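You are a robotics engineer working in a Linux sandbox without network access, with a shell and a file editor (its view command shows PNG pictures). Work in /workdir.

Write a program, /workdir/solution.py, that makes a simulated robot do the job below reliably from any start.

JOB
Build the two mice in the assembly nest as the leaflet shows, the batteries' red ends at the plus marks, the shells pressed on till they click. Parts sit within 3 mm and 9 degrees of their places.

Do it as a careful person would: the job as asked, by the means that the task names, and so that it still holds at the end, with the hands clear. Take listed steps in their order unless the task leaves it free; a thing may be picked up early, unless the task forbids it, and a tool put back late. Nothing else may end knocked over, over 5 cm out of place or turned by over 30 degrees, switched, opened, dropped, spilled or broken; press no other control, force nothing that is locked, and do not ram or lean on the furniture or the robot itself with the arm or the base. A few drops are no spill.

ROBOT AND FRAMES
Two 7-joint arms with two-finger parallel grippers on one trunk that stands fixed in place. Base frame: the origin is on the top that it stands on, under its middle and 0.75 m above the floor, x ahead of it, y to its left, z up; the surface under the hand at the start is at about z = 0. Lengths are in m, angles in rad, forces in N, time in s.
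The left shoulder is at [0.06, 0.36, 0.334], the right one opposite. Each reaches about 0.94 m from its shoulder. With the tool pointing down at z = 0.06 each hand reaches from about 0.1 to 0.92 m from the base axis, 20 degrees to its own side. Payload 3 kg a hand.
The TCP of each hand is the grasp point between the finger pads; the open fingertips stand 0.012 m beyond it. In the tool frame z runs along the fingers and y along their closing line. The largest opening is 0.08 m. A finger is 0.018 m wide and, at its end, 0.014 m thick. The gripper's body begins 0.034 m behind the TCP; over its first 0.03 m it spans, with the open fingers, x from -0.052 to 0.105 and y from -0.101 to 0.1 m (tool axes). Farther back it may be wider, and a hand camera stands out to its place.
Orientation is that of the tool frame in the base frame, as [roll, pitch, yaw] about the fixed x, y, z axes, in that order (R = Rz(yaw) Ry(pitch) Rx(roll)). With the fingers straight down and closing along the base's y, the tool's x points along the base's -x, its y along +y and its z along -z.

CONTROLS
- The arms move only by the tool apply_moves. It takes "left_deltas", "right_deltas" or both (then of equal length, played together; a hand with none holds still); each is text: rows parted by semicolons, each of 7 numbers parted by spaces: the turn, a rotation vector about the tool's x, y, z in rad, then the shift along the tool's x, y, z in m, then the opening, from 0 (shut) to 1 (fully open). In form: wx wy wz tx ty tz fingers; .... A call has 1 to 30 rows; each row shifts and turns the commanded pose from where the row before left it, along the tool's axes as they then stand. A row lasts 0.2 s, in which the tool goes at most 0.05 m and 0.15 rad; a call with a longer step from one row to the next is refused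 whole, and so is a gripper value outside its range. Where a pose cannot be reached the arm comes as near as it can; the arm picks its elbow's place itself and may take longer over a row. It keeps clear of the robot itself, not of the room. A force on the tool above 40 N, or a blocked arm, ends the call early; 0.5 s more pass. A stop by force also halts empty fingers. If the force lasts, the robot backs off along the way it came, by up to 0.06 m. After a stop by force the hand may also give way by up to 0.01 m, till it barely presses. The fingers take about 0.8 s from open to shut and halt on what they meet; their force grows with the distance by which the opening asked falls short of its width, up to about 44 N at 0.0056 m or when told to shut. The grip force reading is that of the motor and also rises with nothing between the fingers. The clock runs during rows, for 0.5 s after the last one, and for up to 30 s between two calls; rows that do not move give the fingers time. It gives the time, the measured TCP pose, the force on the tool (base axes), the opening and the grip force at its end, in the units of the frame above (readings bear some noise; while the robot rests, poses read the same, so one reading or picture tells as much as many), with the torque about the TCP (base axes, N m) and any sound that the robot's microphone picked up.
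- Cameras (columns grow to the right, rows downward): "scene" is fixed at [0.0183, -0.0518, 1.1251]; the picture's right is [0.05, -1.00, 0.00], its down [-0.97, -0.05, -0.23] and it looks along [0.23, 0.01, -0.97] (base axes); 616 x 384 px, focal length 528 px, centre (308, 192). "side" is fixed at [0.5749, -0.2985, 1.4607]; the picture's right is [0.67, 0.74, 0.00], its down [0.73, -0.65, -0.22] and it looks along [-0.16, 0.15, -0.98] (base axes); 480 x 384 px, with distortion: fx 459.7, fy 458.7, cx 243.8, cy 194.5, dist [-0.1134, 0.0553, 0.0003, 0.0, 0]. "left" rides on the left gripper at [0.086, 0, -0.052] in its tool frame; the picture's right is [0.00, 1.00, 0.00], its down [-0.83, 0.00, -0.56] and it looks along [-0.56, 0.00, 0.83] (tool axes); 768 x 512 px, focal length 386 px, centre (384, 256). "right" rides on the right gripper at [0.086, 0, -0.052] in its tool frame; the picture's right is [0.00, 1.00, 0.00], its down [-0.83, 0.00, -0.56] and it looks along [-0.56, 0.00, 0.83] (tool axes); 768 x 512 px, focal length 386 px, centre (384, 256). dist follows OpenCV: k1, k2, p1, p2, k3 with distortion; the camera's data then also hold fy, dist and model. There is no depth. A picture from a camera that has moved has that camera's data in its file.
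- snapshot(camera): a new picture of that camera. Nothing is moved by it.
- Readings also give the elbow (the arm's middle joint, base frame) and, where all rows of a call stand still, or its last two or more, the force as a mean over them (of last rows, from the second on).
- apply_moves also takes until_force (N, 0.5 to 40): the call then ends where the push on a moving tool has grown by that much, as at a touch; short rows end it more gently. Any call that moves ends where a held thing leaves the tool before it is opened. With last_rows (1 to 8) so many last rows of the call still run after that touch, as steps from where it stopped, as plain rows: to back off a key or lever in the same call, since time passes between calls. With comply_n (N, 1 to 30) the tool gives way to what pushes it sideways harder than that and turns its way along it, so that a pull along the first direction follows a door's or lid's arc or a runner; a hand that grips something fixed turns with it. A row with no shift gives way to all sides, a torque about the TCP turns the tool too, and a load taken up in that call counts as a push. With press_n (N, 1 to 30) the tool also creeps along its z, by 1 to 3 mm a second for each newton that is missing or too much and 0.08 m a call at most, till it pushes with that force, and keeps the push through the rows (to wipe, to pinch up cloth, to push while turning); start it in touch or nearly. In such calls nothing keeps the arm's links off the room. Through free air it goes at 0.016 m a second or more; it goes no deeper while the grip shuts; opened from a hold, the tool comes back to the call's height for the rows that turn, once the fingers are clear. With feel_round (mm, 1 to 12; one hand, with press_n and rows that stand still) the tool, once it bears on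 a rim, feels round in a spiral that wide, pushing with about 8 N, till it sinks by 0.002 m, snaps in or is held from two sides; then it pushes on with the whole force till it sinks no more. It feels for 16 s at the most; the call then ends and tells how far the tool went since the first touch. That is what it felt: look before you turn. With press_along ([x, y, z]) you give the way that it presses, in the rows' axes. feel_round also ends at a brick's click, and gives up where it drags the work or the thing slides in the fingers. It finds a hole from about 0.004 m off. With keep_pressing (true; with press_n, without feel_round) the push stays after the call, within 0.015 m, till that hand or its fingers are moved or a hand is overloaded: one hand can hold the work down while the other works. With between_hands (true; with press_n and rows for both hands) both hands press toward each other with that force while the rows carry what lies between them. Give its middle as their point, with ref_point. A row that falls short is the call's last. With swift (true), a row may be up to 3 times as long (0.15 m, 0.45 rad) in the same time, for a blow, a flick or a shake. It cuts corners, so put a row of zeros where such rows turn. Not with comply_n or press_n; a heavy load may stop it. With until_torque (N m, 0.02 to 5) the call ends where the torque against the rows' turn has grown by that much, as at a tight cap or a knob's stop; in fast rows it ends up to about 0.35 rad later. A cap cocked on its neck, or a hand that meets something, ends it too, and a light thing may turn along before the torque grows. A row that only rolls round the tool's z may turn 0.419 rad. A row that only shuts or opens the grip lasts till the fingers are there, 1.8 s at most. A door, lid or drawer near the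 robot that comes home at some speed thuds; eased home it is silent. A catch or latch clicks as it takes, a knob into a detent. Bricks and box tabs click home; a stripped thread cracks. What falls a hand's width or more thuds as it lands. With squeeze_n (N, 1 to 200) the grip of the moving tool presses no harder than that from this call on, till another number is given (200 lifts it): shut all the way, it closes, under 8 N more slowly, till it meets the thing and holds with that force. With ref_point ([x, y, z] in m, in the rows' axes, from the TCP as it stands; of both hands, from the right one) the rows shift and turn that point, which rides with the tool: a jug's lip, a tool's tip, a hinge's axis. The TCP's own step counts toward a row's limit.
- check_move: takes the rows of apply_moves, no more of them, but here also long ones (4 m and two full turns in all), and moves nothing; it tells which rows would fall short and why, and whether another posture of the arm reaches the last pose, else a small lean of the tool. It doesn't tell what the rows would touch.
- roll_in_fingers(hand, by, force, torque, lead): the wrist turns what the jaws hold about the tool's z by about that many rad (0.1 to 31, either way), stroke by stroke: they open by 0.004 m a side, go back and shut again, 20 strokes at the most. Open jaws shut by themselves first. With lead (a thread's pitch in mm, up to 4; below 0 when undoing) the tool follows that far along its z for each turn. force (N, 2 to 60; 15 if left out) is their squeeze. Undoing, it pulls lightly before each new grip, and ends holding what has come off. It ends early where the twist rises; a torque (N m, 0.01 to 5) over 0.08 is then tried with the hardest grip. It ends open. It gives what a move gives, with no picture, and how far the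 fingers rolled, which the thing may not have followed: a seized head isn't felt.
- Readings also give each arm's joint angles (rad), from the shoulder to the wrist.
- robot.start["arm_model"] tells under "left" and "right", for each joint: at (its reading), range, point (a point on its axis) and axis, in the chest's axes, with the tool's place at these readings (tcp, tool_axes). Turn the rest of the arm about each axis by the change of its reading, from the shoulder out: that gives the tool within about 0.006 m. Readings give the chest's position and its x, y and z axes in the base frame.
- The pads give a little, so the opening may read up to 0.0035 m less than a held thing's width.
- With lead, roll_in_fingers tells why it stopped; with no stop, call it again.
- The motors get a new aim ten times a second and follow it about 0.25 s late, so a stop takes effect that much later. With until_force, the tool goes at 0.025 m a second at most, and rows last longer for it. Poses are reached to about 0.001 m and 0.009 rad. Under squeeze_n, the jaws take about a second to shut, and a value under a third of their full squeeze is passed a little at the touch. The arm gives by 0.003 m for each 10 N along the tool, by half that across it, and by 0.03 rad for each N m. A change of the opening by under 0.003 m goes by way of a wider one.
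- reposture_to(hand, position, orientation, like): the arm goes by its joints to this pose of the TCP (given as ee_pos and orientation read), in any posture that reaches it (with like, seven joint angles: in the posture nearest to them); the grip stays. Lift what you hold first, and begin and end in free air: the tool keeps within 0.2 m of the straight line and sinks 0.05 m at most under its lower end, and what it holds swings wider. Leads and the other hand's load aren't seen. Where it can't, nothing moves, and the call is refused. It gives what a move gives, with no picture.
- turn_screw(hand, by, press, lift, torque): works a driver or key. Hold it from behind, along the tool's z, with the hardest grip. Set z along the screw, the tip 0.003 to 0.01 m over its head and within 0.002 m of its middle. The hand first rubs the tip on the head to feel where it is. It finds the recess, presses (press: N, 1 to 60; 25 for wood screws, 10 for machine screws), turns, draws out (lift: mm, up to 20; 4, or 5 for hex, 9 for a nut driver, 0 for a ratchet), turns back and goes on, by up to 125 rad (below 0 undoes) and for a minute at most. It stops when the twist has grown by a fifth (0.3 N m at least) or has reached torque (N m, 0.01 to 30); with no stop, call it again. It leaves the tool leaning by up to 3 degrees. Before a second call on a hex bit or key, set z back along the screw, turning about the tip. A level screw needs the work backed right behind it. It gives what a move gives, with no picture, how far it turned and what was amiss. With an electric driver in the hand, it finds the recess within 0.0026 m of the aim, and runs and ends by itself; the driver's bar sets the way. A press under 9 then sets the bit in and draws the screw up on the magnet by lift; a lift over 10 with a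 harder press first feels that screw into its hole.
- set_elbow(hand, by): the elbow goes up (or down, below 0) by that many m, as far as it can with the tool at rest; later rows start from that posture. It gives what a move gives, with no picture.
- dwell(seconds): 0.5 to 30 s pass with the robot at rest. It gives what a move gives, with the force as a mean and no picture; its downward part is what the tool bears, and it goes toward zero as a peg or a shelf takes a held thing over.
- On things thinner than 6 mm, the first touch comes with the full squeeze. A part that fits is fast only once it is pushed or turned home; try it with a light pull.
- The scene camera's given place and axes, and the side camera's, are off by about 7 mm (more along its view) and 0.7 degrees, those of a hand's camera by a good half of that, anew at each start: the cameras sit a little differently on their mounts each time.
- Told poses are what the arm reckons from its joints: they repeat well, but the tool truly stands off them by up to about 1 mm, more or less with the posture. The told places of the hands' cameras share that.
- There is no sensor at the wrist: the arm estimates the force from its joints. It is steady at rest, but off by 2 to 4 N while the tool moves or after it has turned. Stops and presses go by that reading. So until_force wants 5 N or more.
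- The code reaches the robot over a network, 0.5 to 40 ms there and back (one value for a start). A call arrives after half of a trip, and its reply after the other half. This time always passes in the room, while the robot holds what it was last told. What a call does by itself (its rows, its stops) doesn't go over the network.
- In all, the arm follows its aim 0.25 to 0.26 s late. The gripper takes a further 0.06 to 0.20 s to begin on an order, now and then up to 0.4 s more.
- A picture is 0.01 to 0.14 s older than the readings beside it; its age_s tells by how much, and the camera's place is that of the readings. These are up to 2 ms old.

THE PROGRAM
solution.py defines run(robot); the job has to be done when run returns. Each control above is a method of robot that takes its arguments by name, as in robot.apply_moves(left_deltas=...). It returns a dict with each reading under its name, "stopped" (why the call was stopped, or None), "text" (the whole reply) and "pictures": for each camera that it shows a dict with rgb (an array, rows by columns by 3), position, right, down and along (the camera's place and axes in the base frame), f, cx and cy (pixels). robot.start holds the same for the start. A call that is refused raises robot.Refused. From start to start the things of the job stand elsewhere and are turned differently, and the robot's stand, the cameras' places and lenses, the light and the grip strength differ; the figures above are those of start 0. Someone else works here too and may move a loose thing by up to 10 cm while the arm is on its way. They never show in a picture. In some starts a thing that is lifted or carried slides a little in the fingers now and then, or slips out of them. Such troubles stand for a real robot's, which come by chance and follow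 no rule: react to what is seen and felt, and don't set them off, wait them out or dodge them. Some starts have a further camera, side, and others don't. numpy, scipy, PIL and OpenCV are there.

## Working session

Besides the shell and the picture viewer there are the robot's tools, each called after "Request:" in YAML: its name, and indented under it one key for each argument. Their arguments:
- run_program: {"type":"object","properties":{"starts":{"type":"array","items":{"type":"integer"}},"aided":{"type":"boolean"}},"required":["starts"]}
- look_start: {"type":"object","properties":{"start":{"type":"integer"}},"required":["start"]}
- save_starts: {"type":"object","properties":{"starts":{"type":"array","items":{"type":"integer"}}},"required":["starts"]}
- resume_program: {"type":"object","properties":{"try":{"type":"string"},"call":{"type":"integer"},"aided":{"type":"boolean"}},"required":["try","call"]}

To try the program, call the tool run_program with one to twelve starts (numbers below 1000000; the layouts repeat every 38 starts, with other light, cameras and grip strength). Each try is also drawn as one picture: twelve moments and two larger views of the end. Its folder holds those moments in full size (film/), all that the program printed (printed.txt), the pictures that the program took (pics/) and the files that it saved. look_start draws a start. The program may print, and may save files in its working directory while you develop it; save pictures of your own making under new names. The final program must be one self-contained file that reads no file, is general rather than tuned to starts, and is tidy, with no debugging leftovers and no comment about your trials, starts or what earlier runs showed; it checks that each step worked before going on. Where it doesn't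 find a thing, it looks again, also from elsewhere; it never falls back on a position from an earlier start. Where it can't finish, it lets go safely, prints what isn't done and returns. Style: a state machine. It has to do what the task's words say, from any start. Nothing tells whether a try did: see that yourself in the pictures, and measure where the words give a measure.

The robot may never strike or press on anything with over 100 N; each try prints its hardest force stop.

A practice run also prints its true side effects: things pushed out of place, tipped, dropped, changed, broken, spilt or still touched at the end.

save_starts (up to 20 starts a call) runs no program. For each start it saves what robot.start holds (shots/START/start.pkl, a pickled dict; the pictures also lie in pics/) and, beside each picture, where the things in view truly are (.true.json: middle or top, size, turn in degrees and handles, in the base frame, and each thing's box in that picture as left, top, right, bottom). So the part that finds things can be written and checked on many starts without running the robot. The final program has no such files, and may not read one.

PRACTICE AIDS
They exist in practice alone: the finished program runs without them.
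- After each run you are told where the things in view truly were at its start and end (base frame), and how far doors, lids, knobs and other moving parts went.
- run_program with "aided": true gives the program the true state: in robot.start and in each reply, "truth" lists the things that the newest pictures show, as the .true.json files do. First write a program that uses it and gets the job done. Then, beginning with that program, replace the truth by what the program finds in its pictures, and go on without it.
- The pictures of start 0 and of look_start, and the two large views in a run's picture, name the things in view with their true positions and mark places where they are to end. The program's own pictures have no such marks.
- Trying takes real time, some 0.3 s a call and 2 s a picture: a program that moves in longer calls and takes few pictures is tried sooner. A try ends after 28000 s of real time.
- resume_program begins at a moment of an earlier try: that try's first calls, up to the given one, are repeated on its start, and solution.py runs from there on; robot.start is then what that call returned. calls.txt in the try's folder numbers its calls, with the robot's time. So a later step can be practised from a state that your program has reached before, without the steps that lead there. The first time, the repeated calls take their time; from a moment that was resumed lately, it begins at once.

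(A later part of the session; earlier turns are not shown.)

```bash
cd /workdir; ls dev dev/src; wc -l dev/src/*; ls runs/036_start1020 runs/036_start1020/pics | head -30; tail -n 190 runs/036_start1020/calls.txt | cut -c1-220
```

```text
dev:
__pycache__
a_rx.py
a_rx2.py
a_rx3.py
a_rx4.py
a_rx5.py
a_wh.py
bat.py
bench.py
both.sh
build.py
built.py
calls.py
common.py
dbg.py
e1.py
e2.py
ed.py
ex.py
f_rx.py
g_rx.py
g_wh.py
he.py
he4.pkl
kin0.py
lab.py
m1.py
m2.py
m3.py
m4.py
m5.py
mods.py
off.py
ortho.py
plain_035.py
q1.py
q2.py
q3.py
q4.py
q5.py
q6.py
q7.py
rv.py
rx
rxf.pkl
shapefit.py
src
src_bak1
src_bak10
src_bak2
src_bak3
src_bak4
src_bak5
src_bak6
src_bak7
src_bak8
src_bak9
state_a.pkl
state_b.pkl
state_c.pkl
state_d.pkl
state_e.pkl
state_f.pkl
stats.py
t_a.py
t_batt.py
t_cal.py
t_cal2.py
t_col.py
t_crop.py
t_fall.py
t_find.py
t_fing.py
t_held.py
t_held0.py
t_held1.py
t_held2.py
t_held3.py
t_held4.py
t_held5.py
t_leaf.py
t_plan.py
t_prof.py
t_rank.py
t_ref.py
t_ref2.py
t_ref3.py
t_ref4.py
t_refuse.py
t_route.py
t_route2.py
t_rx.py
t_rx2.py
t_scan.py
t_seat.py
t_self.py
t_self2.py
t_shove.py
t_show.py
t_slips.py
t_slot.py
t_slot2.py
t_sn.py
t_stuck.py
t_sv.py
t_top.py
t_up.py
t_ver.py
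t_wheel.py
t_wheel0.py
t_why.py
tr.py
trace_run.py
v_end.py
v_end2.py
x_drop.py
x_lab.py
x_probe.py
x_probe2.py
x_probe3.py
x_probe4.py
x_sim.py

dev/src:
a_geometry.py
b_models.py
c_vision.py
d_arm.py
e_space.py
f_rig.py
g_kinds.py
h_find.py
i_plan.py
j_job.py
   198 dev/src/a_geometry.py
   148 dev/src/b_models.py
   246 dev/src/c_vision.py
   139 dev/src/d_arm.py
   122 dev/src/e_space.py
   149 dev/src/f_rig.py
   229 dev/src/g_kinds.py
   363 dev/src/h_find.py
   317 dev/src/i_plan.py
   509 dev/src/j_job.py
  2420 total
runs/036_start1020:
calls.txt
film
film.png
pics
printed.txt
solution.py

runs/036_start1020/pics:
000_left.json
000_left.png
000_right.json
000_right.png
000_scene.json
000_scene.png
000_side.json
000_side.png
006_left.json
006_left.png
009_left.json
009_left.png
012_left.json
012_left.png
018_right.json
018_right.png
020_right.json
020_right.png
024_right.json
024_right.png
028_right.json
460 803.9 s snapshot
461 806.0 s reposture_to
462 807.4 s reposture_to
463 808.7 s reposture_to
464 810.7 s apply_moves
465 810.7 s snapshot
466 812.9 s apply_moves
467 815.5 s apply_moves
468 817.0 s apply_moves
469 818.8 s apply_moves
470 818.8 s snapshot
471 823.0 s reposture_to
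472 825.0 s reposture_to
473 826.4 s apply_moves
474 826.5 s snapshot
475 830.7 s apply_moves
476 834.4 s apply_moves
477 837.7 s apply_moves
478 839.1 s apply_moves
479 840.2 s apply_moves
480 841.5 s apply_moves
481 842.9 s apply_moves
482 842.9 s snapshot
483 844.4 s apply_moves
484 846.2 s apply_moves
485 847.0 s reposture_to
486 849.3 s apply_moves
487 853.2 s apply_moves
488 856.1 s apply_moves
489 856.9 s apply_moves
490 858.3 s apply_moves
491 860.2 s apply_moves
492 860.3 s snapshot
493 862.9 s reposture_to
494 865.4 s reposture_to
495 867.3 s reposture_to
496 867.4 s snapshot
497 869.2 s reposture_to
498 870.3 s reposture_to
499 871.6 s reposture_to
500 873.6 s apply_moves
501 873.6 s snapshot
502 875.8 s apply_moves
503 878.1 s apply_moves
504 879.6 s apply_moves
505 881.4 s apply_moves
506 881.4 s snapshot
507 885.0 s reposture_to
508 887.2 s reposture_to
509 888.6 s apply_moves
510 888.6 s snapshot
511 892.9 s apply_moves
512 896.4 s apply_moves
513 899.5 s apply_moves
514 900.9 s apply_moves
515 902.1 s apply_moves
516 903.4 s apply_moves
517 904.8 s apply_moves
518 904.8 s snapshot
519 906.3 s apply_moves
520 908.9 s reposture_to
521 910.5 s reposture_to
522 911.7 s reposture_to
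523 911.8 s snapshot
524 914.1 s apply_moves
525 915.9 s apply_moves
526 917.7 s reposture_to
527 919.1 s apply_moves
528 919.1 s snapshot
529 921.3 s apply_moves
530 923.3 s apply_moves
531 925.3 s apply_moves
532 925.3 s snapshot
533 927.5 s apply_moves
534 929.5 s apply_moves
535 931.2 s apply_moves
536 933.4 s reposture_to
537 934.9 s apply_moves
538 935.0 s snapshot
539 938.6 s reposture_to
540 940.6 s reposture_to
541 942.0 s apply_moves
542 943.6 s reposture_to
543 945.1 s reposture_to
544 947.2 s apply_moves
545 948.4 s apply_moves
546 950.8 s reposture_to
547 952.5 s reposture_to
548 954.5 s reposture_to
549 957.1 s reposture_to
550 957.1 s snapshot
551 959.2 s apply_moves
552 961.2 s apply_moves
553 963.2 s apply_moves
554 963.3 s snapshot
555 965.4 s apply_moves
556 967.4 s apply_moves
557 969.7 s apply_moves
558 972.7 s reposture_to
559 974.4 s reposture_to
560 976.0 s reposture_to
561 977.5 s reposture_to
562 978.9 s reposture_to
563 980.2 s apply_moves
564 980.3 s snapshot
565 982.8 s reposture_to
566 984.4 s reposture_to
567 986.2 s reposture_to
568 991.0 s apply_moves
569 993.0 s apply_moves
570 993.0 s snapshot
571 995.1 s apply_moves
572 997.5 s apply_moves
573 999.2 s apply_moves
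574 1001.6 s reposture_to
575 1004.1 s reposture_to
576 1005.6 s reposture_to
577 1007.1 s reposture_to
578 1007.2 s snapshot
579 1010.3 s reposture_to
580 1011.6 s reposture_to
581 1013.5 s reposture_to
582 1019.0 s apply_moves
583 1021.0 s apply_moves
584 1021.0 s snapshot
585 1023.1 s apply_moves
586 1025.5 s apply_moves
587 1027.2 s apply_moves
588 1029.6 s reposture_to
589 1031.5 s reposture_to
590 1033.0 s reposture_to
591 1034.4 s reposture_to
592 1034.4 s snapshot
593 1037.0 s reposture_to
594 1039.2 s reposture_to
595 1041.0 s reposture_to
596 1045.8 s apply_moves
597 1047.8 s apply_moves
598 1047.8 s snapshot
599 1049.0 s apply_moves
600 1051.3 s apply_moves
601 1053.1 s apply_moves
602 1055.5 s reposture_to
603 1057.4 s reposture_to
604 1059.6 s reposture_to
605 1061.0 s reposture_to
606 1061.0 s snapshot
607 1063.4 s reposture_to
608 1065.0 s reposture_to
609 1066.8 s reposture_to
610 1071.5 s apply_moves
611 1073.6 s apply_moves
612 1073.6 s snapshot
613 1075.7 s apply_moves
614 1078.1 s apply_moves
615 1079.8 s apply_moves
616 1083.1 s reposture_to
617 1085.6 s reposture_to
618 1087.0 s reposture_to
619 1088.5 s reposture_to
620 1088.5 s snapshot
621 1091.5 s reposture_to
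622 1093.1 s reposture_to
623 1095.7 s reposture_to
624 1100.5 s apply_moves
625 1102.5 s apply_moves
626 1102.5 s snapshot
627 1104.6 s apply_moves
628 1107.0 s apply_moves
629 1108.7 s apply_moves
630 1111.3 s reposture_to
631 1113.0 s reposture_to
632 1115.2 s reposture_to
633 1116.6 s reposture_to
634 1116.7 s snapshot
635 1119.7 s reposture_to
636 1121.2 s reposture_to
637 1123.8 s reposture_to
638 1128.5 s apply_moves
639 1131.3 s apply_moves
640 1131.4 s snapshot
641 1133.5 s apply_moves
642 1135.9 s apply_moves
643 1136.8 s apply_moves
644 1137.6 s apply_moves
645 1138.3 s apply_moves
646 1139.0 s apply_moves
647 1139.8 s apply_moves
648 1140.5 s apply_moves
649 1141.3 s apply_moves
```

View /workdir/runs/036_start1020/film.png

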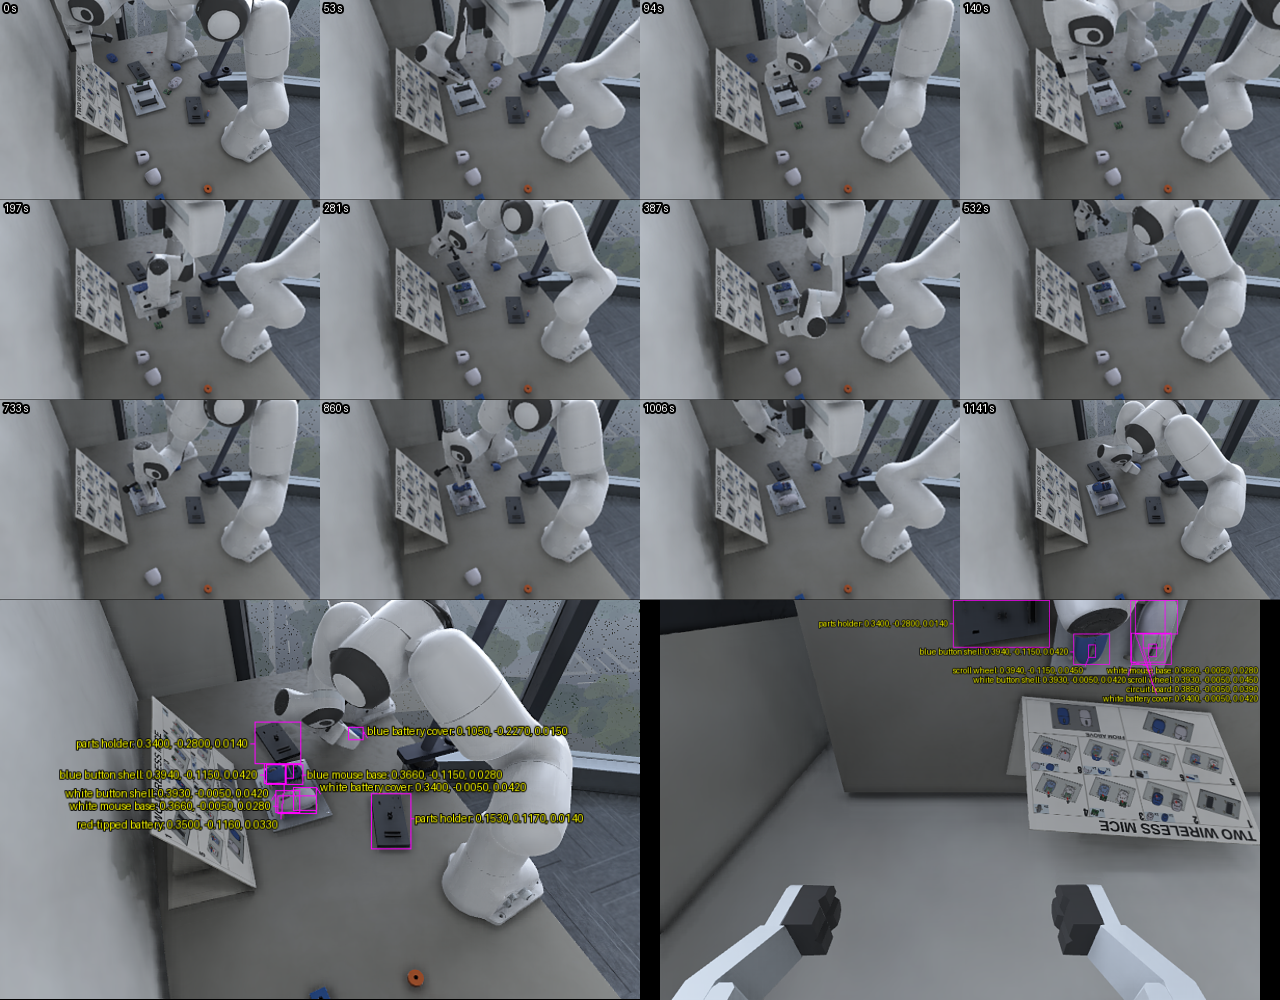

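```bash
cd /workdir/dev; cat src/d_arm.py src/e_space.py src/f_rig.py
```

```text
# ---------------------------------------------------------------- arms

DOWN = np.diag([-1.0, 1.0, -1.0, 1.0])      # the tool pointing down, its camera toward -x
TIP = 12 * MM                               # how far the fingertips stand beyond the TCP
OPEN = 0.08
JOINT_WEIGHTS = np.array([1, 1, 1, 1, 0.7, 0.7, 0.4])
SWIVELS = np.array([0] + [side * angle for angle in (0.1, 0.25, 0.45, 0.7, 0.95, 1.2, 1.5, 1.8, 2.1, 2.4) for side in (-1, 1)])

HAND_BALLS = np.array(  # x, y, z, radius in the tool's frame
    [(0, y, z, 0.028) for y in (-0.078, -0.04, 0, 0.04, 0.078) for z in (-0.058, -0.088)]
    + [(x, y, z, radius) for x, z, radius in ((0.085, -0.066, 0.02), (-0.042, -0.0545, 0.012)) for y in (-0.01, 0.01)]
    + [(0.055, 0, -0.082, 0.016), (-0.03, 0, -0.072, 0.024)]
    + [(x, y, -0.125, 0.035) for x, y in ((0, -0.07), (0, 0.07), (0.045, -0.045), (0.045, 0.045))]
    + [(0, 0, z, 0.05) for z in (-0.135, -0.19, -0.245)])


def angle_about(axis, start, end):
    """The turn about an axis that brings one vector toward another."""
    return np.arctan2(np.cross(start, end) @ axis, dot(start, end) - (start @ axis) * (end @ axis))


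def two_turns(outer, inner, start, end, branch):
    """The turns about two square axes that bring one vector onto another (NaN if none do)."""
    along_outer, along_inner = (end @ outer)[..., None], (start @ inner)[..., None]
    rest = dot(start, start)[..., None] - along_outer ** 2 - along_inner ** 2
    rest = np.sqrt(np.where(rest > -1e-3, np.abs(rest), np.nan))
    between = along_outer * outer + along_inner * inner + branch * rest * np.cross(outer, inner)
    return angle_about(outer, between, end), angle_about(inner, start, between)


class Arm:
    """One arm's kinematics, its shape as balls, and what was last read of it."""

    def __init__(self, name, model, chest):
        self.name = name
        self.zero, self.limits = np.array(model["at"]), np.array(model["range"])
        self.anchors = apply(chest, np.array(model["point"]))
        self.axes = unit(np.array(model["axis"]) @ chest[:3, :3].T)
        self.cross = np.cross(np.eye(3), self.axes[:, None])
        tool = shift(*model["tcp"])
        tool[:3, :3] = Rotation.from_matrix(np.transpose(model["tool_axes"])).as_matrix()
        self.tool_at_zero = chest @ tool
        self.shoulder = self.anchors[0]
        self._shape()
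        self.pose = self.before = self.aim = self.joints = self.width = None
        self.opening = OPEN
        self.mount = self.tint = None       # the camera's pose on the hand, and its colour cast
        self.sighted = False                # whether the mount has been measured
        self.load = self.grip = None        # the thing held, and its pose in the tool's frame
        joints, strain = self.postures(shift(0.4, self.shoulder[1], 0.6) @ DOWN)
        self.rest = joints[strain.argmin()]  # where it waits while the other arm works

    def _shape(self):
        shoulder, _, upper, elbow, wrist = self.anchors[:5]
        fore = wrist - self.axes[4] * (self.axes[4] @ (wrist - elbow))
        balls = [(0, shoulder * (1, 1, share), radius) for share, radius in ((0.1, 0.08), (0.35, 0.065), (0.6, 0.07))]
        balls += [(1, shoulder + side * self.axes[1], 0.065) for side in (-0.062, 0, 0.062)]
        balls += [(1, shoulder + share * (upper - shoulder), 0.068) for share in (0.35, 0.6, 0.8)]
        balls += [(3, elbow + side * self.axes[3], 0.065) for side in (-0.05, 0.05)]
        balls += [(3, fore + share * (wrist - fore), 0.064) for share in (0.1, 0.35)]
        balls += [(4, fore + share * (wrist - fore) + side * self.axes[5], radius) for share, side, radius in (
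            (0.55, 0.045, 0.052), (0.78, 0.08, 0.045), (1, 0.07, 0.055), (1, 0, 0.056))]
        balls += [(6, apply(self.tool_at_zero, ball[:3]), ball[3]) for ball in HAND_BALLS]
        self.ball_links, self.ball_centres, self.radii = map(np.array, zip(*balls))

    def spin(self, joint, change):
        """The motion that a change of one joint's angle gives to the rest of the arm."""
        change, cross = change[..., None, None], self.cross[joint]
        motion = np.zeros(change.shape[:-2] + (4, 4)) + np.eye(4)
        motion[..., :3, :3] += np.sin(change) * cross + (1 - np.cos(change)) * (cross @ cross)
        motion[..., :3, 3] = self.anchors[joint] - motion[..., :3, :3] @ self.anchors[joint]
        return motion

    def links(self, joints):
        spins = (self.spin(joint, change) for joint, change in enumerate(np.moveaxis(joints - self.zero, -1, 0)))
        return np.stack(list(itertools.accumulate(spins, np.matmul)), axis=-3)

    def tool(self, joints):
        return self.links(joints)[..., 6, :, :] @ self.tool_at_zero

    def levelled(self, joints, heights, ups):
        """Joint angles near the given ones that hold the tool at these heights, with these directions of it pointing up."""
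        for _ in range(4):
            links = self.links(joints)
            tool = links[..., 6, :, :] @ self.tool_at_zero
            axes, anchors, up = ((poses[..., :3, :3] @ vectors[..., None])[..., 0]
                                 for poses, vectors in ((links, self.axes), (links, self.anchors), (tool, ups)))
            rising = np.cross(axes, tool[..., None, :3, 3] - anchors - links[..., :3, 3])[..., 2]
            slopes = np.stack([3 * rising, axes[..., 0], axes[..., 1]], axis=-2)
            errors = np.stack([3 * (heights - tool[..., 2, 3]), up[..., 1], -up[..., 0]], axis=-1)
            joints = self.within_limits(joints + (np.linalg.pinv(slopes, 0.05) @ errors[..., None])[..., 0])
        return joints

    def within_limits(self, joints):
        return np.clip(joints, self.limits[:, 0] + 0.07, self.limits[:, 1] - 0.07)

    def balls(self, joints):
        links = self.links(joints)[..., self.ball_links, :, :]
        return (links[..., :3, :3] @ self.ball_centres[..., None])[..., 0] + links[..., :3, 3]

    def wrist(self, joints):
        return apply(self.links(joints)[..., 4, :, :], self.anchors[4:5])[..., 0, :]

    def spare(self, joints):
        """How far each joint is from its nearer limit."""
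        return np.minimum(joints - self.limits[:, 0], self.limits[:, 1] - joints)

    def postures(self, poses):
        """Joint angles that reach each pose, one set for each swivel and fold of the wrist, and their strain.

        The strain is infinite where the angles don't exist or come too near a limit.
        """
        shoulder, elbow, wrist = self.anchors[[0, 3, 4]]
        whole = (poses @ inverse(self.tool_at_zero))[..., None, :, :]
        toward = (shoulder - whole[..., :3, 3])[..., None, :] @ whole[..., :3, :3] - self.anchors[6]
        roll = np.tile(SWIVELS, 2) - angle_about(self.axes[6], wrist - self.anchors[6], toward[..., 0, :])
        whole = whole @ self.spin(6, -roll)
        seen = ((shoulder - whole[..., :3, 3])[..., None, :] @ whole[..., :3, :3])[..., 0, :] - wrist
        upper, lower = shoulder - elbow, wrist - elbow
        cosine = (upper @ upper + lower @ lower - dot(seen, seen)) / 2 / np.linalg.norm(upper) / np.linalg.norm(lower)
        folded = angle_about(self.axes[3], lower, upper)
        bend = folded - np.sign(folded) * np.arccos(np.where(np.abs(cosine) < 1, cosine, np.nan))
        unbent = self.spin(3, -bend)
        unbent = unbent[..., :3, :3] @ shoulder + unbent[..., :3, 3] - wrist
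        twist, nod = two_turns(*self.axes[4:6], unit(seen), unit(unbent), np.repeat([1, -1], len(SWIVELS))[:, None])
        rest = (whole @ self.spin(5, -nod) @ self.spin(4, -twist) @ self.spin(3, -bend))[..., :3, :3]
        options, middle = [], self.limits.mean(1)
        for branch in (1, -1):
            pan, tilt = two_turns(*self.axes[:2], self.axes[2], rest @ self.axes[2], branch)
            left_over = (self.spin(1, -tilt) @ self.spin(0, -pan))[..., :3, :3] @ rest
            swing = angle_about(self.axes[2], self.axes[3], left_over @ self.axes[3])
            joints = self.zero + np.stack([pan, tilt, swing, bend, twist, nod, roll], axis=-1)
            options.append((joints - middle + np.pi) % (2 * np.pi) - np.pi + middle)
        joints = np.array(options)
        spare = self.spare(joints)
        strain = (0.25 * np.abs(joints[..., 2]) + 0.6 * np.abs(joints[..., 4]) + 0.5 * np.abs(np.tile(SWIVELS, 2))
                  + 6 * np.maximum(0.2 - spare, 0).sum(-1) + 2 * np.maximum(1.0 - joints[..., 3], 0))
        strain = np.where(spare.min(-1) > 0.06, strain, np.inf)
        return np.where((strain[0] <= strain[1])[..., None], *joints), strain.min(0)
# ---------------------------------------------------------------- free space and ways through it

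BENCH_DEPTH = 0.715     # the wall stands this far ahead
HEADROOM = 0.06         # all that lies on the bench, and the finished mice, stay below this
MARGIN = 0.025          # the room that a travelling arm keeps, where it can
SHY_OF_OTHER, SHY_OF_SELF = 0.022, 0.011    # the robot stops an arm this far from the other one, and from itself
SHY_OF_SHOULDER = 0.205                     # and may stop a wrist this far from the other shoulder

SLAB = Mesh(box(0, 0, 4000, 4000, -2000, 0, "table"))
TABLE = Thing(SLAB, shift())


def clearance(points, radii, things, margin=MARGIN):
    """The least distance of each set of balls from the things, if it is under the margin."""
    room, columns = np.full(points.shape[:-1], np.inf), points.reshape(-1, 3).T
    for thing in things:
        mesh = thing.mesh
        local = thing.pose[:3, :3].T @ columns - (thing.pose[:3, 3] @ thing.pose[:3, :3])[:, None]
        near = np.maximum(mesh.low[:, None] - local, local - mesh.high[:, None]).max(0).reshape(room.shape) - radii < margin
        if near.any():
            spots = np.vstack([local[:, near.ravel()], np.ones(near.sum())])
            room[near] = np.minimum(room[near], np.min([(planes @ spots).max(0) for planes in mesh.hulls], axis=0))
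    return np.minimum((room - radii).min(-1), margin)


def ball_gap(centres, radii, other_centres, other_radii):
    squares = (dot(centres, centres)[..., None] + dot(other_centres, other_centres)[..., None, :]
               - 2 * centres @ np.swapaxes(other_centres, -1, -2))
    return (np.sqrt(np.abs(squares)) - radii[:, None] - other_radii).min((-1, -2))


def corners(mesh):
    return np.array(list(itertools.product(*zip(mesh.low, mesh.high))))


@functools.cache
def finger_points(opening):
    mesh = fingers_mesh(opening)
    points = np.vstack([np.linspace(a, b, int(np.linalg.norm(b - a) / 0.003) + 2) for a, b in mesh.points[mesh.edges]])
    return np.unique(points[points[:, 2] > -0.036].round(4), axis=0)


def fingers_at(pose, opening):
    return apply(pose, finger_points(round(opening / MM)))


class Space:
    """The walls, the post and whatever else stands tall, and ways for an arm between them."""

    def __init__(self, arms):
        self.arms = arms
        self.side_wall = Thing(SLAB, shift(y=-0.6) @ turn("x", -90))
        self.berths = [Thing(berth_mesh(), shift(*arm.shoulder[:2])) for arm in arms]
        self.stands = [Thing(post_mesh(), shift())] + [Thing(plinth_mesh(), shift(*arm.shoulder[:2])) for arm in arms]
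        self.fixed = [Thing(SLAB, shift(x=BENCH_DEPTH) @ turn("y", -90)), self.side_wall] + self.stands
        self.tall = [Thing(Mesh(box(600, 0, 300, 3000, 0, 270, "paper")), shift())]
        self.random = np.random.default_rng(1)

    def lay_out(self, nest, leaflet):
        """The bench ends to the right of this station, and another station begins to its left."""
        y = nest.pose[1, 3]
        self.side_wall.pose[1, 3] = y - 0.68
        self.tall = [leaflet, Thing(Mesh(box(800, 500, 1000, 1000, 0, 270, "paper")), shift(y=y + 0.6))]

    def other(self, arm):
        return self.arms[arm.name == "left"]

    def admits(self, points):
        return clearance(points, 0, self.fixed + self.tall + self.berths) > 0.012

    def body_room(self, arm, joints, things, beside):
        """The room round an arm's links and hand, with the other arm at the joint angles beside."""
        other = self.other(arm)
        balls, radii, links = arm.balls(joints).astype(np.float32), arm.radii.astype(np.float32), arm.ball_links
        outer, far, root = links > 1, links > 3, links <= 1
        return np.minimum.reduce([
            clearance(balls[..., outer, :], radii[outer], self.fixed + self.tall + things),
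            clearance(balls[..., far, :], radii[far], self.berths),
            ball_gap(balls, radii, other.balls(beside).astype(np.float32), other.radii.astype(np.float32)) - SHY_OF_OTHER,
            ball_gap(balls[..., far, :], radii[far], balls[..., root, :], radii[root]) - SHY_OF_SELF])

    def travel_room(self, arm, joints, beside):
        """The room round an arm, its fingers and its load, which all keep above the things on the bench."""
        points = corners(fingers_mesh(round(arm.width / MM)))
        if arm.load:
            points = np.vstack([points, apply(arm.grip, corners(arm.load.mesh))])
        points, floor = apply(arm.tool(joints), points), [Thing(SLAB, shift(z=HEADROOM - 0.01))]
        return np.minimum.reduce([self.body_room(arm, joints, floor, beside), clearance(points, 0, floor),
                                  clearance(points, 0.01, self.fixed + self.tall + self.berths)])

    def _rate(self, arm, ways, beside):
        """The cost of ways in joint space, and by how much each falls short of the room that it should keep."""
        path = np.maximum(1 - np.abs(np.linspace(0, 3, 55)[:, None] - np.arange(4)), 0) @ ways
        room = self.travel_room(arm, path, beside)
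        gone = np.cumsum(np.linalg.norm(np.diff(path, axis=1, prepend=path[:, :1]) * JOINT_WEIGHTS, axis=-1), axis=1)
        wanted = np.minimum(room[:, :1] + 0.03 * gone, room[:, -1:] + 0.03 * (gone[:, -1:] - gone))
        short = np.maximum(np.minimum(wanted, 0.7 * MARGIN) - 0.003 - room, 0).sum(1)
        places = arm.tool(path)[..., :3, 3]
        straying = 4 * np.linalg.norm(np.diff(places, axis=1), axis=-1).sum(1) + 10 * places[..., 2].max(1)
        return gone[:, -1] + bool(arm.load) * straying + 30 * short + 100 * (short > 0), short

    def route(self, arm, goal, beside):
        """The corners of a clear way in joint space to the goal, or None. A load is carried low and level."""
        straight = np.linspace(arm.joints, goal, 4)
        ups, heights = np.hsplit(np.linspace(*arm.tool(straight[[0, 3]])[:, 2], 4)[1:3], [3])
        ways, variants, clear = straight[None], np.tile(straight, (4 * bool(arm.load), 1, 1)), 0
        for attempt in range(24):
            if arm.load:
                lifts = np.linspace(0.005, 0.03 + 0.0005 * attempt ** 2, len(variants))[:, None]
                variants[:, 1:3] = arm.levelled(variants[:, 1:3], heights[:, 0] + lifts, unit(ups))
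            ways = np.concatenate([ways, variants])
            costs, short = self._rate(arm, ways, beside)
            costs[0] -= 0.2 * (attempt == 0)
            ways, clear = ways[np.argsort(costs)[:5]], clear + (short[costs.argmin()] == 0)
            if clear > (3 if arm.load and attempt else 0):
                break
            variants = self.random.choice(ways, 40)
            scatter = (0.15, 0.4, 0.07, 0.7)[attempt % 4]
            variants[:, 1:3] = arm.within_limits(variants[:, 1:3] + scatter * self.random.normal(size=(40, 2, 7)))
        if not clear:
            return None
        return straight[-1:] if np.array_equal(ways[0], straight) else ways[0, 1:]
# ---------------------------------------------------------------- the robot's controls

class Setback(Exception):
    """Something didn't go as planned."""


class Rig:
    """The robot, with its readings kept in the arms."""

    def __init__(self, robot):
        self.robot = robot
        start = robot.start
        chest = shift(*start["chest position"])
        chest[:3, :3] = np.transpose(start["chest axes"])
        self.arms = [Arm(name, start["arm_model"][name], chest) for name in ("left", "right")]
        self.space = Space(self.arms)
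        self.sounds = []
        self.read(start)
        for arm in self.arms:
            arm.aim = arm.pose
            arm.mount = inverse(arm.pose) @ camera_pose(start["pictures"][arm.name])

    def read(self, reply):
        for arm in self.arms:
            arm.before, arm.pose = arm.pose, shift(*reply[arm.name + "_ee_pos"])
            arm.pose[:3, :3] = Rotation.from_euler("xyz", reply[arm.name + "_orientation"]).as_matrix()
            arm.joints = np.array(reply[arm.name + "_joint angles"])
            arm.width = reply[arm.name + "_width"]
        self.stop = reply.get("stopped")
        self.sounds += [reply["heard"]] if reply.get("heard") else []
        return not self.stop

    def play(self, arm, way, **options):
        """Aim at these poses, one a row; true if nothing stopped the arm."""
        for first in range(0, len(way), 30):
            poses = [arm.aim] + way[first:first + 30]
            steps = [step_of(inverse(a) @ b) for a, b in zip(poses, poses[1:])]
            rows = [" ".join(f"{value:.7f}" for value in (*step[3:], *step[:3], arm.opening / OPEN)) for step in steps]
            if not self.read(self.robot.apply_moves(**{arm.name + "_deltas": "; ".join(rows)}, **options)):
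                on_line = "on the row's line" in self.stop
                arm.aim = nearest_on(poses, arm.pose) if on_line else arm.pose
                return False
            arm.aim = poses[-1]
            distance, angle = gap(arm.aim, arm.pose)
            if distance > 0.015 or angle > 5 * DEG:
                self.stop, arm.aim = "it fell short", arm.pose
                return False
        return True

    def slide(self, arm, *poses, pace=0.02, rest=2, **options):
        """Go straight through these poses, at a pace in m a row."""
        way = []
        for here, pose in zip((arm.aim, *poses), poses):
            whole = step_of(inverse(here) @ pose)
            count = int(max(np.linalg.norm(whole[:3]) / pace, np.linalg.norm(whole[3:]) / 0.12)) + 1
            way += [here @ pose_of(whole * (k + 1) / count) for k in range(count)]
        return self.play(arm, way + way[-1:] * rest, **options)

    def move(self, arm, pose, **options):
        """A straight move that nothing should stop."""
        if not self.slide(arm, pose, **options):
            raise Setback(f"the {arm.name} arm was stopped: {self.stop}")

    def jaws(self, arm, opening, squeeze=200):
        arm.opening = float(np.clip(opening, 0, OPEN))
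        if abs(arm.width - arm.opening) > 0.001:
            self.play(arm, [arm.aim] * 3, squeeze_n=squeeze)

    def open_up(self, arm):
        """Take the fingers out of the camera's view, if there is room for that."""
        if self.space.admits(fingers_at(arm.pose, OPEN)):
            self.jaws(arm, OPEN)

    def swing(self, arm, joints, pose=None):
        """Go by the joints to a posture, along a clear way and in hops too short to stray from it."""
        way = self.space.route(arm, joints, self.space.other(arm).joints)
        if way is None:
            raise Setback(f"the {arm.name} arm has no clear way")
        hops = []
        for here, corner in zip([arm.joints, *way], way):
            count = int(np.abs((corner - here) * JOINT_WEIGHTS).max() / 0.7) + 1
            hops += list(np.linspace(here, corner, count + 1)[1:])
        for hop in hops:
            aim = pose if pose is not None and hop is hops[-1] else arm.tool(hop)
            angles = Rotation.from_matrix(aim[:3, :3]).as_euler("xyz")
            try:
                arrived = self.read(self.robot.reposture_to(hand=arm.name, position=aim[:3, 3].tolist(),
                                                            orientation=angles.tolist(), like=hop.tolist()))
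                arm.aim = aim if arrived else arm.pose
            except self.robot.Refused:      # rows may go nearer to the other arm
                arrived = self.slide(arm, *arm.tool(np.linspace(arm.joints, hop, 8)[1:-1]), aim, pace=0.03)
            if not arrived:
                raise Setback(f"the {arm.name} arm was stopped: {self.stop}")
            if arm.load and arm.width < 0.002:
                raise Setback(f"the {arm.load.kind.name} has left the fingers")

    def ways_to(self, arm, poses, costs):
        """The cost, joint angles and pose of the free postures that reach any of the poses, best first."""
        joints, strain = arm.postures(np.array(poses))
        which, kind = np.nonzero(np.isfinite(strain))
        joints = joints[which, kind]
        room = self.space.travel_room(arm, joints, self.space.other(arm).rest)
        cost = (strain + np.reshape(costs, (-1, 1)))[which, kind] + 40 * (MARGIN - room)
        cost += 0.15 * np.abs(joints - arm.joints) @ JOINT_WEIGHTS
        return [(cost[k], joints[k], poses[which[k]]) for k in np.argsort(cost) if room[k] > 0.003]

    def park(self, arm):
        if np.abs(arm.joints - arm.rest).max() > 0.2:
            self.swing(arm, arm.rest)

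    def picture(self, arm):
        picture = self.robot.snapshot(camera=arm.name)["pictures"][arm.name]
        rgb = picture["rgb"].astype(np.float32)
        if arm.tint is None:
            arm.tint = unit(np.median(rgb[200:].reshape(-1, 3), axis=0)) * 3 ** 0.5
        rgb /= (arm.tint * np.median(rgb[200::4, ::4])).astype(np.float32)
        return rgb, (picture["f"], picture["cx"], picture["cy"])

    def look(self, arm):
        rgb, lens = self.picture(arm)
        if not arm.sighted:
            self.sight(arm, rgb, lens)
        return View(rgb, lens, arm.pose @ arm.mount, [(fingers_mesh(round(arm.width / MM, 1)), arm.pose)])

    @staticmethod
    def sight(arm, rgb, lens):
        """Correct the camera's place on the hand from where it sees the open fingers."""
        views, mesh = [View(rgb, lens, DOWN @ arm.mount, [])], fingers_mesh(round(arm.width / MM))
        fits, slack = [], (4, 4, 4, 0.4, 0.4, 0.4)
        for offset in sorted(itertools.product((0, -0.006, 0.006), repeat=3), key=np.linalg.norm):
            seed = DOWN @ arm.mount @ shift(*offset) @ inverse(arm.mount)
            fits.append(fit(mesh, seed, views, [], slack, (24, 8, 3), home=DOWN))
            if sum(score > 0.5 for _, score in fits) == 2:
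                break
        pose, score = fit(mesh, max(fits, key=lambda found: found[1])[0], views, [], slack, (3, 2, 2), home=DOWN)
        if score > 0.45:
            arm.mount, arm.sighted = inverse(pose) @ DOWN @ arm.mount, True


def camera_pose(picture):
    pose = shift(*picture["position"])
    pose[:3, :3] = Rotation.from_matrix(np.transpose([picture[key] for key in ("right", "down", "along")])).as_matrix()
    return pose


def nearest_on(way, pose):
    """The pose along a way that lies nearest to a given one."""
    along = [a @ pose_of(share * step_of(inverse(a) @ b)) for a, b in zip(way, way[1:]) for share in np.linspace(0, 1, 21)]
    return min(along, key=lambda other: np.linalg.norm(other[:3, 3] - pose[:3, 3]))
```

```bash
cd /workdir/dev; cat src/i_plan.py
```

```text
# ---------------------------------------------------------------- choosing arms, grips and places

CARRY = HEADROOM + 0.012    # the height at which a load's lowest point travels
DETOUR = 6                  # the cost of setting a part down and gripping it anew
FUSSY = 8                   # how much more a grip's cost counts when the part is to be seated from it
LEVEL = 100 * DEG           # the fingers always point further down than this
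WRITHING = np.array([0.1, 0.1, 0.5, 0.1, 1, 0.3, 0.05])     # the cost of turning each joint by 1 rad with a load
SHOVE = 0.065               # how far a part is pushed out of a tight place


@dataclass(eq=False)
class Reach:
    """How an arm brings its tool down to a pose, to pick a part up, put it down, press it or push it."""
    arm: Arm
    pose: np.ndarray
    rise: float                 # how far above the pose the arm arrives and leaves
    cost: float
    gap: float                  # how much wider than what they hold the fingers open
    joints: np.ndarray = None   # the posture up there
    grip: Grip = None
    host: Thing = None          # what the part is put on, if not on the bench
    place: np.ndarray = None    # the part's pose on the host, or on the bench
    colour: str = None          # the mouse that it is seated in
    drop: float = 0.0           # how far above that place the fingers must let go
    push: np.ndarray = None     # the level motion that follows, if the part is pushed or drawn out
    later: float = 0.0          # the cost of the further detours that the part will need from that place

    @property
    def raised(self):
        return shift(z=self.rise) @ self.pose

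    @property
    def stations(self):
        return [self.raised, self.pose] + ([] if self.push is None else [self.push @ self.pose])

    @property
    def target(self):
        return self.host.pose @ self.place if self.host else self.place


def gripping(part, grip):
    """The tool's pose for a grip on a part, raised a little if the fingertips would touch the bench."""
    pose = part.pose @ grip.tool
    return shift(z=np.clip(0.8 * MM - fingers_at(pose, grip.span)[:, 2].min(), 0, 2 * MM)) @ pose


def finger_cost(pose, width, gap, things):
    """How tight it is for the fingers at a pose, shut on a part and opened by a gap; infinite if they touch something."""
    points = np.vstack([fingers_at(pose, width), fingers_at(pose, width + gap)])
    room, side_room = clearance(np.stack([points, points + 3 * MM * UP]), 0, things + [TABLE], 4 * MM)
    return 2 - side_room / (2 * MM) if room > 0.3 * MM else np.inf


def rise_for(tool, part):
    return max(CARRY - min(part.points[:, 2].min(), tool[2, 3] - TIP), 0.035)


class Planner:
    def __init__(self, space, bench):
        self.space, self.bench = space, bench
        self.spoilt = Counter()     # what has gone wrong with this step so far, as extra cost
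        self.missed = []            # the reaches of this step that an arm didn't get to

    def _posed(self, reaches, things, start=None):
        """The reaches that an arm can make, each with its best posture, cheapest first; a load comes from the posture start."""
        found = []
        for arm in self.space.arms:
            own, other = [reach for reach in reaches if reach.arm is arm], self.space.other(arm)
            if not own:
                continue
            joints, strain = arm.postures(np.array([reach.stations for reach in own]))
            smooth = np.abs(np.diff(joints, axis=1)).max((1, 3)) < 0.6
            writhing = 0 if start is None else np.abs(joints[:, 0] - start) @ WRITHING
            missed = sum(np.abs(joints[:, 0] - reach.joints).max(-1) < 0.4 for reach in self.missed if reach.arm is arm)
            cost = np.where(smooth, strain.max(1) + writhing + 2 * missed, np.inf)
            which, kind = np.nonzero(np.isfinite(cost))
            room = self.space.body_room(arm, joints[which, :, kind], things + [TABLE], other.rest).min(-1)
            cost[which, kind] += np.where(room > 0.003, 40 * (MARGIN - room) + 500 * np.maximum(0.0055 - room, 0), np.inf)
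            apart = np.linalg.norm(arm.wrist(joints[which, 0, kind]) - other.shoulder, axis=-1)
            cost[which, kind] += 400 * np.maximum(SHY_OF_SHOULDER - apart, 0)
            found += [replace(reach, joints=joints[k, 0, cost[k].argmin()], cost=reach.cost + cost[k].min())
                      for k, reach in enumerate(own) if np.isfinite(cost[k].min())]
        return sorted(found, key=lambda reach: reach.cost)

    def _in_the_way(self, things, point):
        return nearby(things + self.space.stands + self.space.berths + self.space.tall, point, 0.06)

    # ------------------------------------------------------------ picking up

    def _way_out(self, part):
        """The least shift that draws a fallen part from under the rim of a mouse, or None if it can be lifted as it lies."""
        roofs = [mouse for mouse in self.bench.mice.values() if mouse.pose[2, 3] > part.centre[2] and lies_over(part, mouse)]
        for distance, angle in itertools.product(range(2, 24, 2) if roofs else (), range(0, 360, 30)):
            way = turn("z", angle)[:3, 0] * MM
            drawn = replace(part, pose=shift(*way * distance) @ part.pose)
            if not lies_over(drawn, roofs[0]) and clearance(drawn.points + 2 * MM * UP, 0, [self.bench.nest]) > 0:
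                return shift(*way * (distance + 3))
        return None

    def picks(self, part, others, costs, grips=None):
        """Ways to pick a part up, by its own grips or the given ones, with a cost between two bounds."""
        reaches, close, push = [], self._in_the_way(others, part.centre), self._way_out(part)
        for grip in grips or part.kind.grips:
            if costs[0] <= grip.cost < costs[1] and lean(part.pose @ grip.tool) > LEVEL and len(reaches) < 600:
                pose = gripping(part, grip)
                cost, gap = min((finger_cost(pose, grip.span, gap, close) + extra, gap)
                                for gap, extra in ((0.012, 0), (0.006, 0.6)))
                reaches += [Reach(arm, pose, rise_for(pose, part), cost + grip.cost + self.spoilt[arm, grip], gap,
                                  grip=grip, push=push) for arm in self.space.arms if np.isfinite(cost)]
        return self._posed(reaches, others + [part])

    def fetch(self, part, colours, without=None):
        """The best way to pick a part up for seating in one of these mice, or for setting it aside; or None."""
        others = [thing for thing in self.bench.around(part.centre, 0.3, part) if thing is not without]
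        options = []
        for costs in itertools.pairwise((0, 0.5, 1.5, 2.5, np.inf)):
            for pick in self.picks(part, others, costs)[:12]:
                if not options or pick.cost + FUSSY * pick.grip.cost < min(total for total, _, _ in options):
                    seating = self.seating(pick, part, pick.grip.held, colours)
                    options += [(pick.cost + seating.cost + FUSSY * pick.grip.cost, pick, seating)] if seating else []
                options.append((pick.cost + self.detour(part), pick, None))
            options.sort(key=lambda option: option[0])
            while options and options[0][0] < costs[1] + self.detour(part) + 1:
                total, pick, put = options.pop(0)
                put = put or self.standing(pick, part, pick.grip.held)
                if put and put.later:
                    bisect.insort(options, (total + put.later, pick, replace(put, later=0)), key=lambda option: option[0])
                elif put and self._passable(pick, part, put):
                    return replace(pick, cost=total)
        return None

    def snatch(self, part):
        """A way to get hold of a fallen part that none of its own grips suits, so as to set it down better; or None."""
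        if part.kind not in self.bench.upset:
            return None
        options = []
        for pick in self.picks(part, self.bench.around(part.centre, 0.3, part), (0, np.inf), makeshift_grips(part))[:60:4]:
            put = self.standing(pick, part, pick.grip.held)
            options += [(pick.cost + put.later, pick, put)] if put else []
            if put and not put.later and self._passable(pick, part, put):
                return pick
        options.sort(key=lambda option: option[0])
        return next((pick for _, pick, put in options if self._passable(pick, part, put)), None)

    def _passable(self, pick, part, put):
        """Whether there are ways for the arm to get to a part and to carry it on."""
        arm, beside = copy.copy(pick.arm), self.space.other(pick.arm).rest
        arm.joints, arm.load, arm.grip, arm.width = pick.joints, part, pick.grip.held, pick.grip.width
        if self.space.route(arm, put.joints, beside) is None:
            return False
        arm.load = None
        return self.space.route(arm, arm.rest, beside) is not None

    def detour(self, part):
        return DETOUR * (3 if part.kind is WHEEL else 1) + self.spoilt[part.kind]

    # ------------------------------------------------------------ putting down

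    def _placings(self, pick, part, held, goals):
        """Ways to put down a part held at this pose in the fingers; each goal is a host, a pose on it and a mouse's colour."""
        arm, width, kind, reaches = pick.arm, pick.grip.width, part.kind, []
        held = upright(kind, held, -UP)
        for host, place, colour in goals:
            goal = replace(part, pose=place if host is None else host.pose @ place)
            pose = goal.pose @ inverse(held)
            if lean(pose) < LEVEL:
                continue
            fall = 0 if host else max(MM - fingers_at(pose, width)[:, 2].min(), 0)
            drop, gap = (kind.drop, 0.004) if colour and kind.drop else (fall, 0.008)
            pose = shift(z=drop) @ pose
            cost = finger_cost(pose, width, gap, self.bench.around(goal.centre, 0.06, part))
            if np.isfinite(cost) and fall < 0.008:
                reaches.append(Reach(arm, pose, rise_for(pose, goal), cost, gap,
                                     host=host, place=place, colour=colour, drop=drop))
        return self._posed(reaches, self.bench.around(self.bench.nest.centre, 1, part), pick.joints)

    def seating(self, pick, part, held, colours):
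        """The best way to seat a held part in one of these mice, or None."""
        goals = [(self.bench.mice.get(colour, self.bench.nest), part.kind.seat @ twin, colour)
                 for colour in colours for twin in part.kind.twins]
        return next(iter(self._placings(pick, part, held, goals)), None)

    def _free_spots(self, arm, part):
        """Spots on the bench with room for a part, within easy reach of this arm and of one that reaches the nest."""
        nest = self.bench.nest.centre
        spots = np.array([(x, nest[1] + y, 0.004) for x in np.arange(0.14, 0.6, 0.02) for y in np.arange(-0.48, 0.49, 0.02)])
        things = self.bench.around(nest, 1, part) + self.space.stands + self.space.berths + self.space.tall
        room = clearance(spots[:, None], part.mesh.radius, things, 0.05)

        def stretch(arm, points):
            return np.maximum(np.abs(np.linalg.norm((points - arm.shoulder)[..., :2], axis=-1) - 0.51) - 0.17, 0)

        cost = 60 * (0.05 - room) + np.linalg.norm(spots - nest, axis=1) + 20 * stretch(arm, spots)
        cost += 20 * np.min([stretch(other, spots) + stretch(other, nest) for other in self.space.arms], axis=0)
        cost[room < 0.005] = np.inf
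        for _ in range(6):
            best = spots[cost.argmin()]
            if np.isfinite(cost.min()):
                yield best[:2]
            cost[np.linalg.norm(spots - best, axis=1) < 0.07] = np.inf

    def standing(self, pick, part, held):
        """The best way to set a held part down where it can be picked up well, or None."""
        kind, fallback = part.kind, None
        if kind is WHEEL:
            wheels = [wheel for wheel in self.bench.of(WHEEL) if wheel is not part]
            goals = [(holder, CRADLE @ twin, None) for holder in self.bench.of(HOLDER) for twin in EITHER_WAY
                     if not any(overlap(holder, wheel) for wheel in wheels)]
            for reach in self._placings(pick, part, held, goals):
                return reach
        spots = list(self._free_spots(pick.arm, part))
        x, y, z = (DOWN @ held)[2, :3]
        hanging = "xy", (np.arctan2(y, z) / DEG, -np.arctan2(x, np.hypot(y, z)) / DEG)
        ways = *zip(kind.rests, kind.rests), *kind.topples, *zip(kind.falls, kind.falls), (hanging, kind.rest_at(DOWN @ held))
        for slant, rest in ways:
            lying, later = resting(part.mesh, slant), DETOUR * (2 + kind.falls.index(rest) if rest in kind.falls else 0)
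            later += 4 * DETOUR * (slant is hanging)
            for spot in spots:
                goals = [(None, shift(*spot) @ turn("z", yaw) @ lying @ twin, None)
                         for yaw in range(0, 360, 45) for twin in kind.twins[:1 if slant is FLAT else 2]]
                for reach in self._placings(pick, part, held, goals)[:3]:
                    after = replace(part, pose=reach.place @ inverse(lying) @ resting(part.mesh, rest))
                    anew = self.picks(after, self.bench.around(after.centre, 0.2, part), (0, SURE))
                    if any(self._serves_nest(other.arm) for other in anew):
                        return replace(reach, later=later)
                    fallback = fallback or replace(reach, later=later + DETOUR)
            if fallback:
                return fallback
        return None

    def _serves_nest(self, arm):
        poses = [self.bench.nest.pose @ shift(x, y, 0.04) @ DOWN for x in (-0.035, 0.027) for y in COLOURS.values()]
        return np.isfinite(arm.postures(np.array(poses))[1].min(1)).all()

    def destination(self, pick, colours):
        """Where the part goes next that was picked up in this way."""
        part, held = pick.arm.load, pick.arm.grip
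        seating = self.seating(pick, part, held, colours)
        if seating and seating.cost + FUSSY * pick.grip.cost < self.detour(part):
            return seating
        return self.standing(pick, part, held) or seating

    def pressing(self, shell, colour):
        """The best way to set two fingertips on the dome of a shell that lies on its seat, or None."""
        mouse, x = self.bench.mice[colour], 0.022 * np.sign(shell.mesh.centre[0])
        poses = [mouse.pose @ shell.kind.seat @ shift(x, 0, shell.mesh.high[2] + TIP) @ twin @ DOWN for twin in EITHER_WAY]
        reaches = [Reach(arm, pose, rise_for(pose, shell), 0, 0.012, host=mouse, place=shell.kind.seat, colour=colour)
                   for arm in self.space.arms for pose in poses]
        return next(iter(self._posed(reaches, self.bench.around(shell.centre, 1))), None)

    # ------------------------------------------------------------ parts that can't be gripped as they lie

    def burden(self, part):
        """A part that lies on this one, or None."""
        return next((other for other in self.bench.parts if other.kind is not WHEEL and other.centre[2] > part.centre[2] + MM
                     and other.mesh.radius < part.mesh.radius and lies_over(other, part)), None)

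    def neighbours(self, part):
        """The parts round this one that could be moved away, nearest first."""
        others = [other for other in nearby(self.bench.parts, part.centre, 0.1) if other is not part and other.kind is not WHEEL]
        others.sort(key=lambda other: np.linalg.norm(other.centre - part.centre))
        return [other for other in others if self.fetch(other, ())]

    def _pushes(self, part, others, angle):
        """Ways to push a part toward a heading with the sides of the fingertips, best of all spread apart behind its middle."""
        frame = shift(*part.centre[:2], max(part.points[:, 2].min(), 0)) @ turn("z", angle)
        outline, way = apply(inverse(frame), part.points), frame[:3, 0]
        close, breadth, push = self._in_the_way(others, part.centre), np.ptp(outline[:, 1]), shift(*way * SHOVE)
        poses = np.concatenate([shift(outline[:, 0].min() - 0.012, side * breadth) @ fingertip_poses()
                                for side in both_ways(0.2, 0.36)])
        spread = (np.abs(poses[:, 1, 1]) > 0.9) & (np.abs(poses[:, 2, 1]) < 0.1) & (np.abs(poses[:, 1, 3]) < 0.1 * breadth)
        costs = 1 - spread + 4 * np.abs(poses[:, 1, 3]) / breadth + (1 + poses[:, 2, 2])
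        poses = frame @ poses
        balls, room = apply(poses, HAND_BALLS[:, :3]), np.full(len(poses), 0.01)
        for share, thing in itertools.product((0, 1, 0.5), close + self.space.fixed):
            free = room > 0
            room[free] = np.minimum(room[free], clearance(balls[free] + share * push[:3, 3], HAND_BALLS[:, 3], [thing], 0.01))
        steps, reaches = np.arange(0.03, -0.04, -0.002)[:, None, None] * way, []
        order = [k for k in np.argsort(costs - 400 * room) if room[k] > 0]
        for k in [k for k in order if spread[k]][:30] + [k for k in order if not spread[k]][:50]:
            gap = 0.45 * breadth * spread[k]
            points = fingers_at(poses[k], gap)[::3]
            touching = clearance(np.vstack([points, points + 0.006 * UP]) + steps, 0, [part], 0.004) < 0.002
            pose = shift(*steps[min(np.flatnonzero(touching).max(initial=0) + 1, len(steps) - 1), 0]) @ poses[k]
            cost = max(finger_cost(shift(*way * SHOVE * share) @ pose, gap, 0, close) for share in (0, 0.33, 0.67, 1))
            if np.isfinite(cost) and clearance(apply(pose, HAND_BALLS[:, :3]), HAND_BALLS[:, 3], [part]) > 0.008:
                reaches += [Reach(arm, pose, rise_for(pose, part), cost + costs[k] + self.spoilt[arm, angle], gap, push=push)
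                            for arm in self.space.arms]
        return self._posed(reaches, others)

    def shove(self, part, colours):
        """The best way to push a part out of a tight place, and whether it should then be fit to grip."""
        others = self.bench.around(part.centre, 0.3, part)
        walls, points = self.space.fixed + self.space.tall, part.points + 2 * MM * UP
        start = clearance(points, 0, others + walls, 0.003)
        headings = []
        for angle in range(0, 360, 20):
            way = turn("z", angle)[:3, 0] * SHOVE
            if clearance(points + np.array([0.33, 0.67, 1.2])[:, None, None] * way, 0, others + walls).min() >= start:
                headings.append((clearance((part.centre + way)[None], 0, walls + self.space.berths, 0.2)
                                 + clearance((part.centre + way)[None], 0, others, 0.06), angle))
        fallback = None
        for _, angle in sorted(headings, reverse=True):
            for reach in self._pushes(part, others, angle)[:1]:
                if self.fetch(replace(part, pose=reach.push @ part.pose), colours, part):
                    return reach, True
                fallback = fallback or reach
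        return fallback, False

    def remedy(self, part, colours):
        """For a part that can't be gripped: a neighbour to set aside, a way to push it, or None."""
        others = self.neighbours(part)
        for other in others:
            if self.fetch(part, colours, other):
                return other
        shove, promising = self.shove(part, colours)
        return shove if promising or not others else others[0]
```

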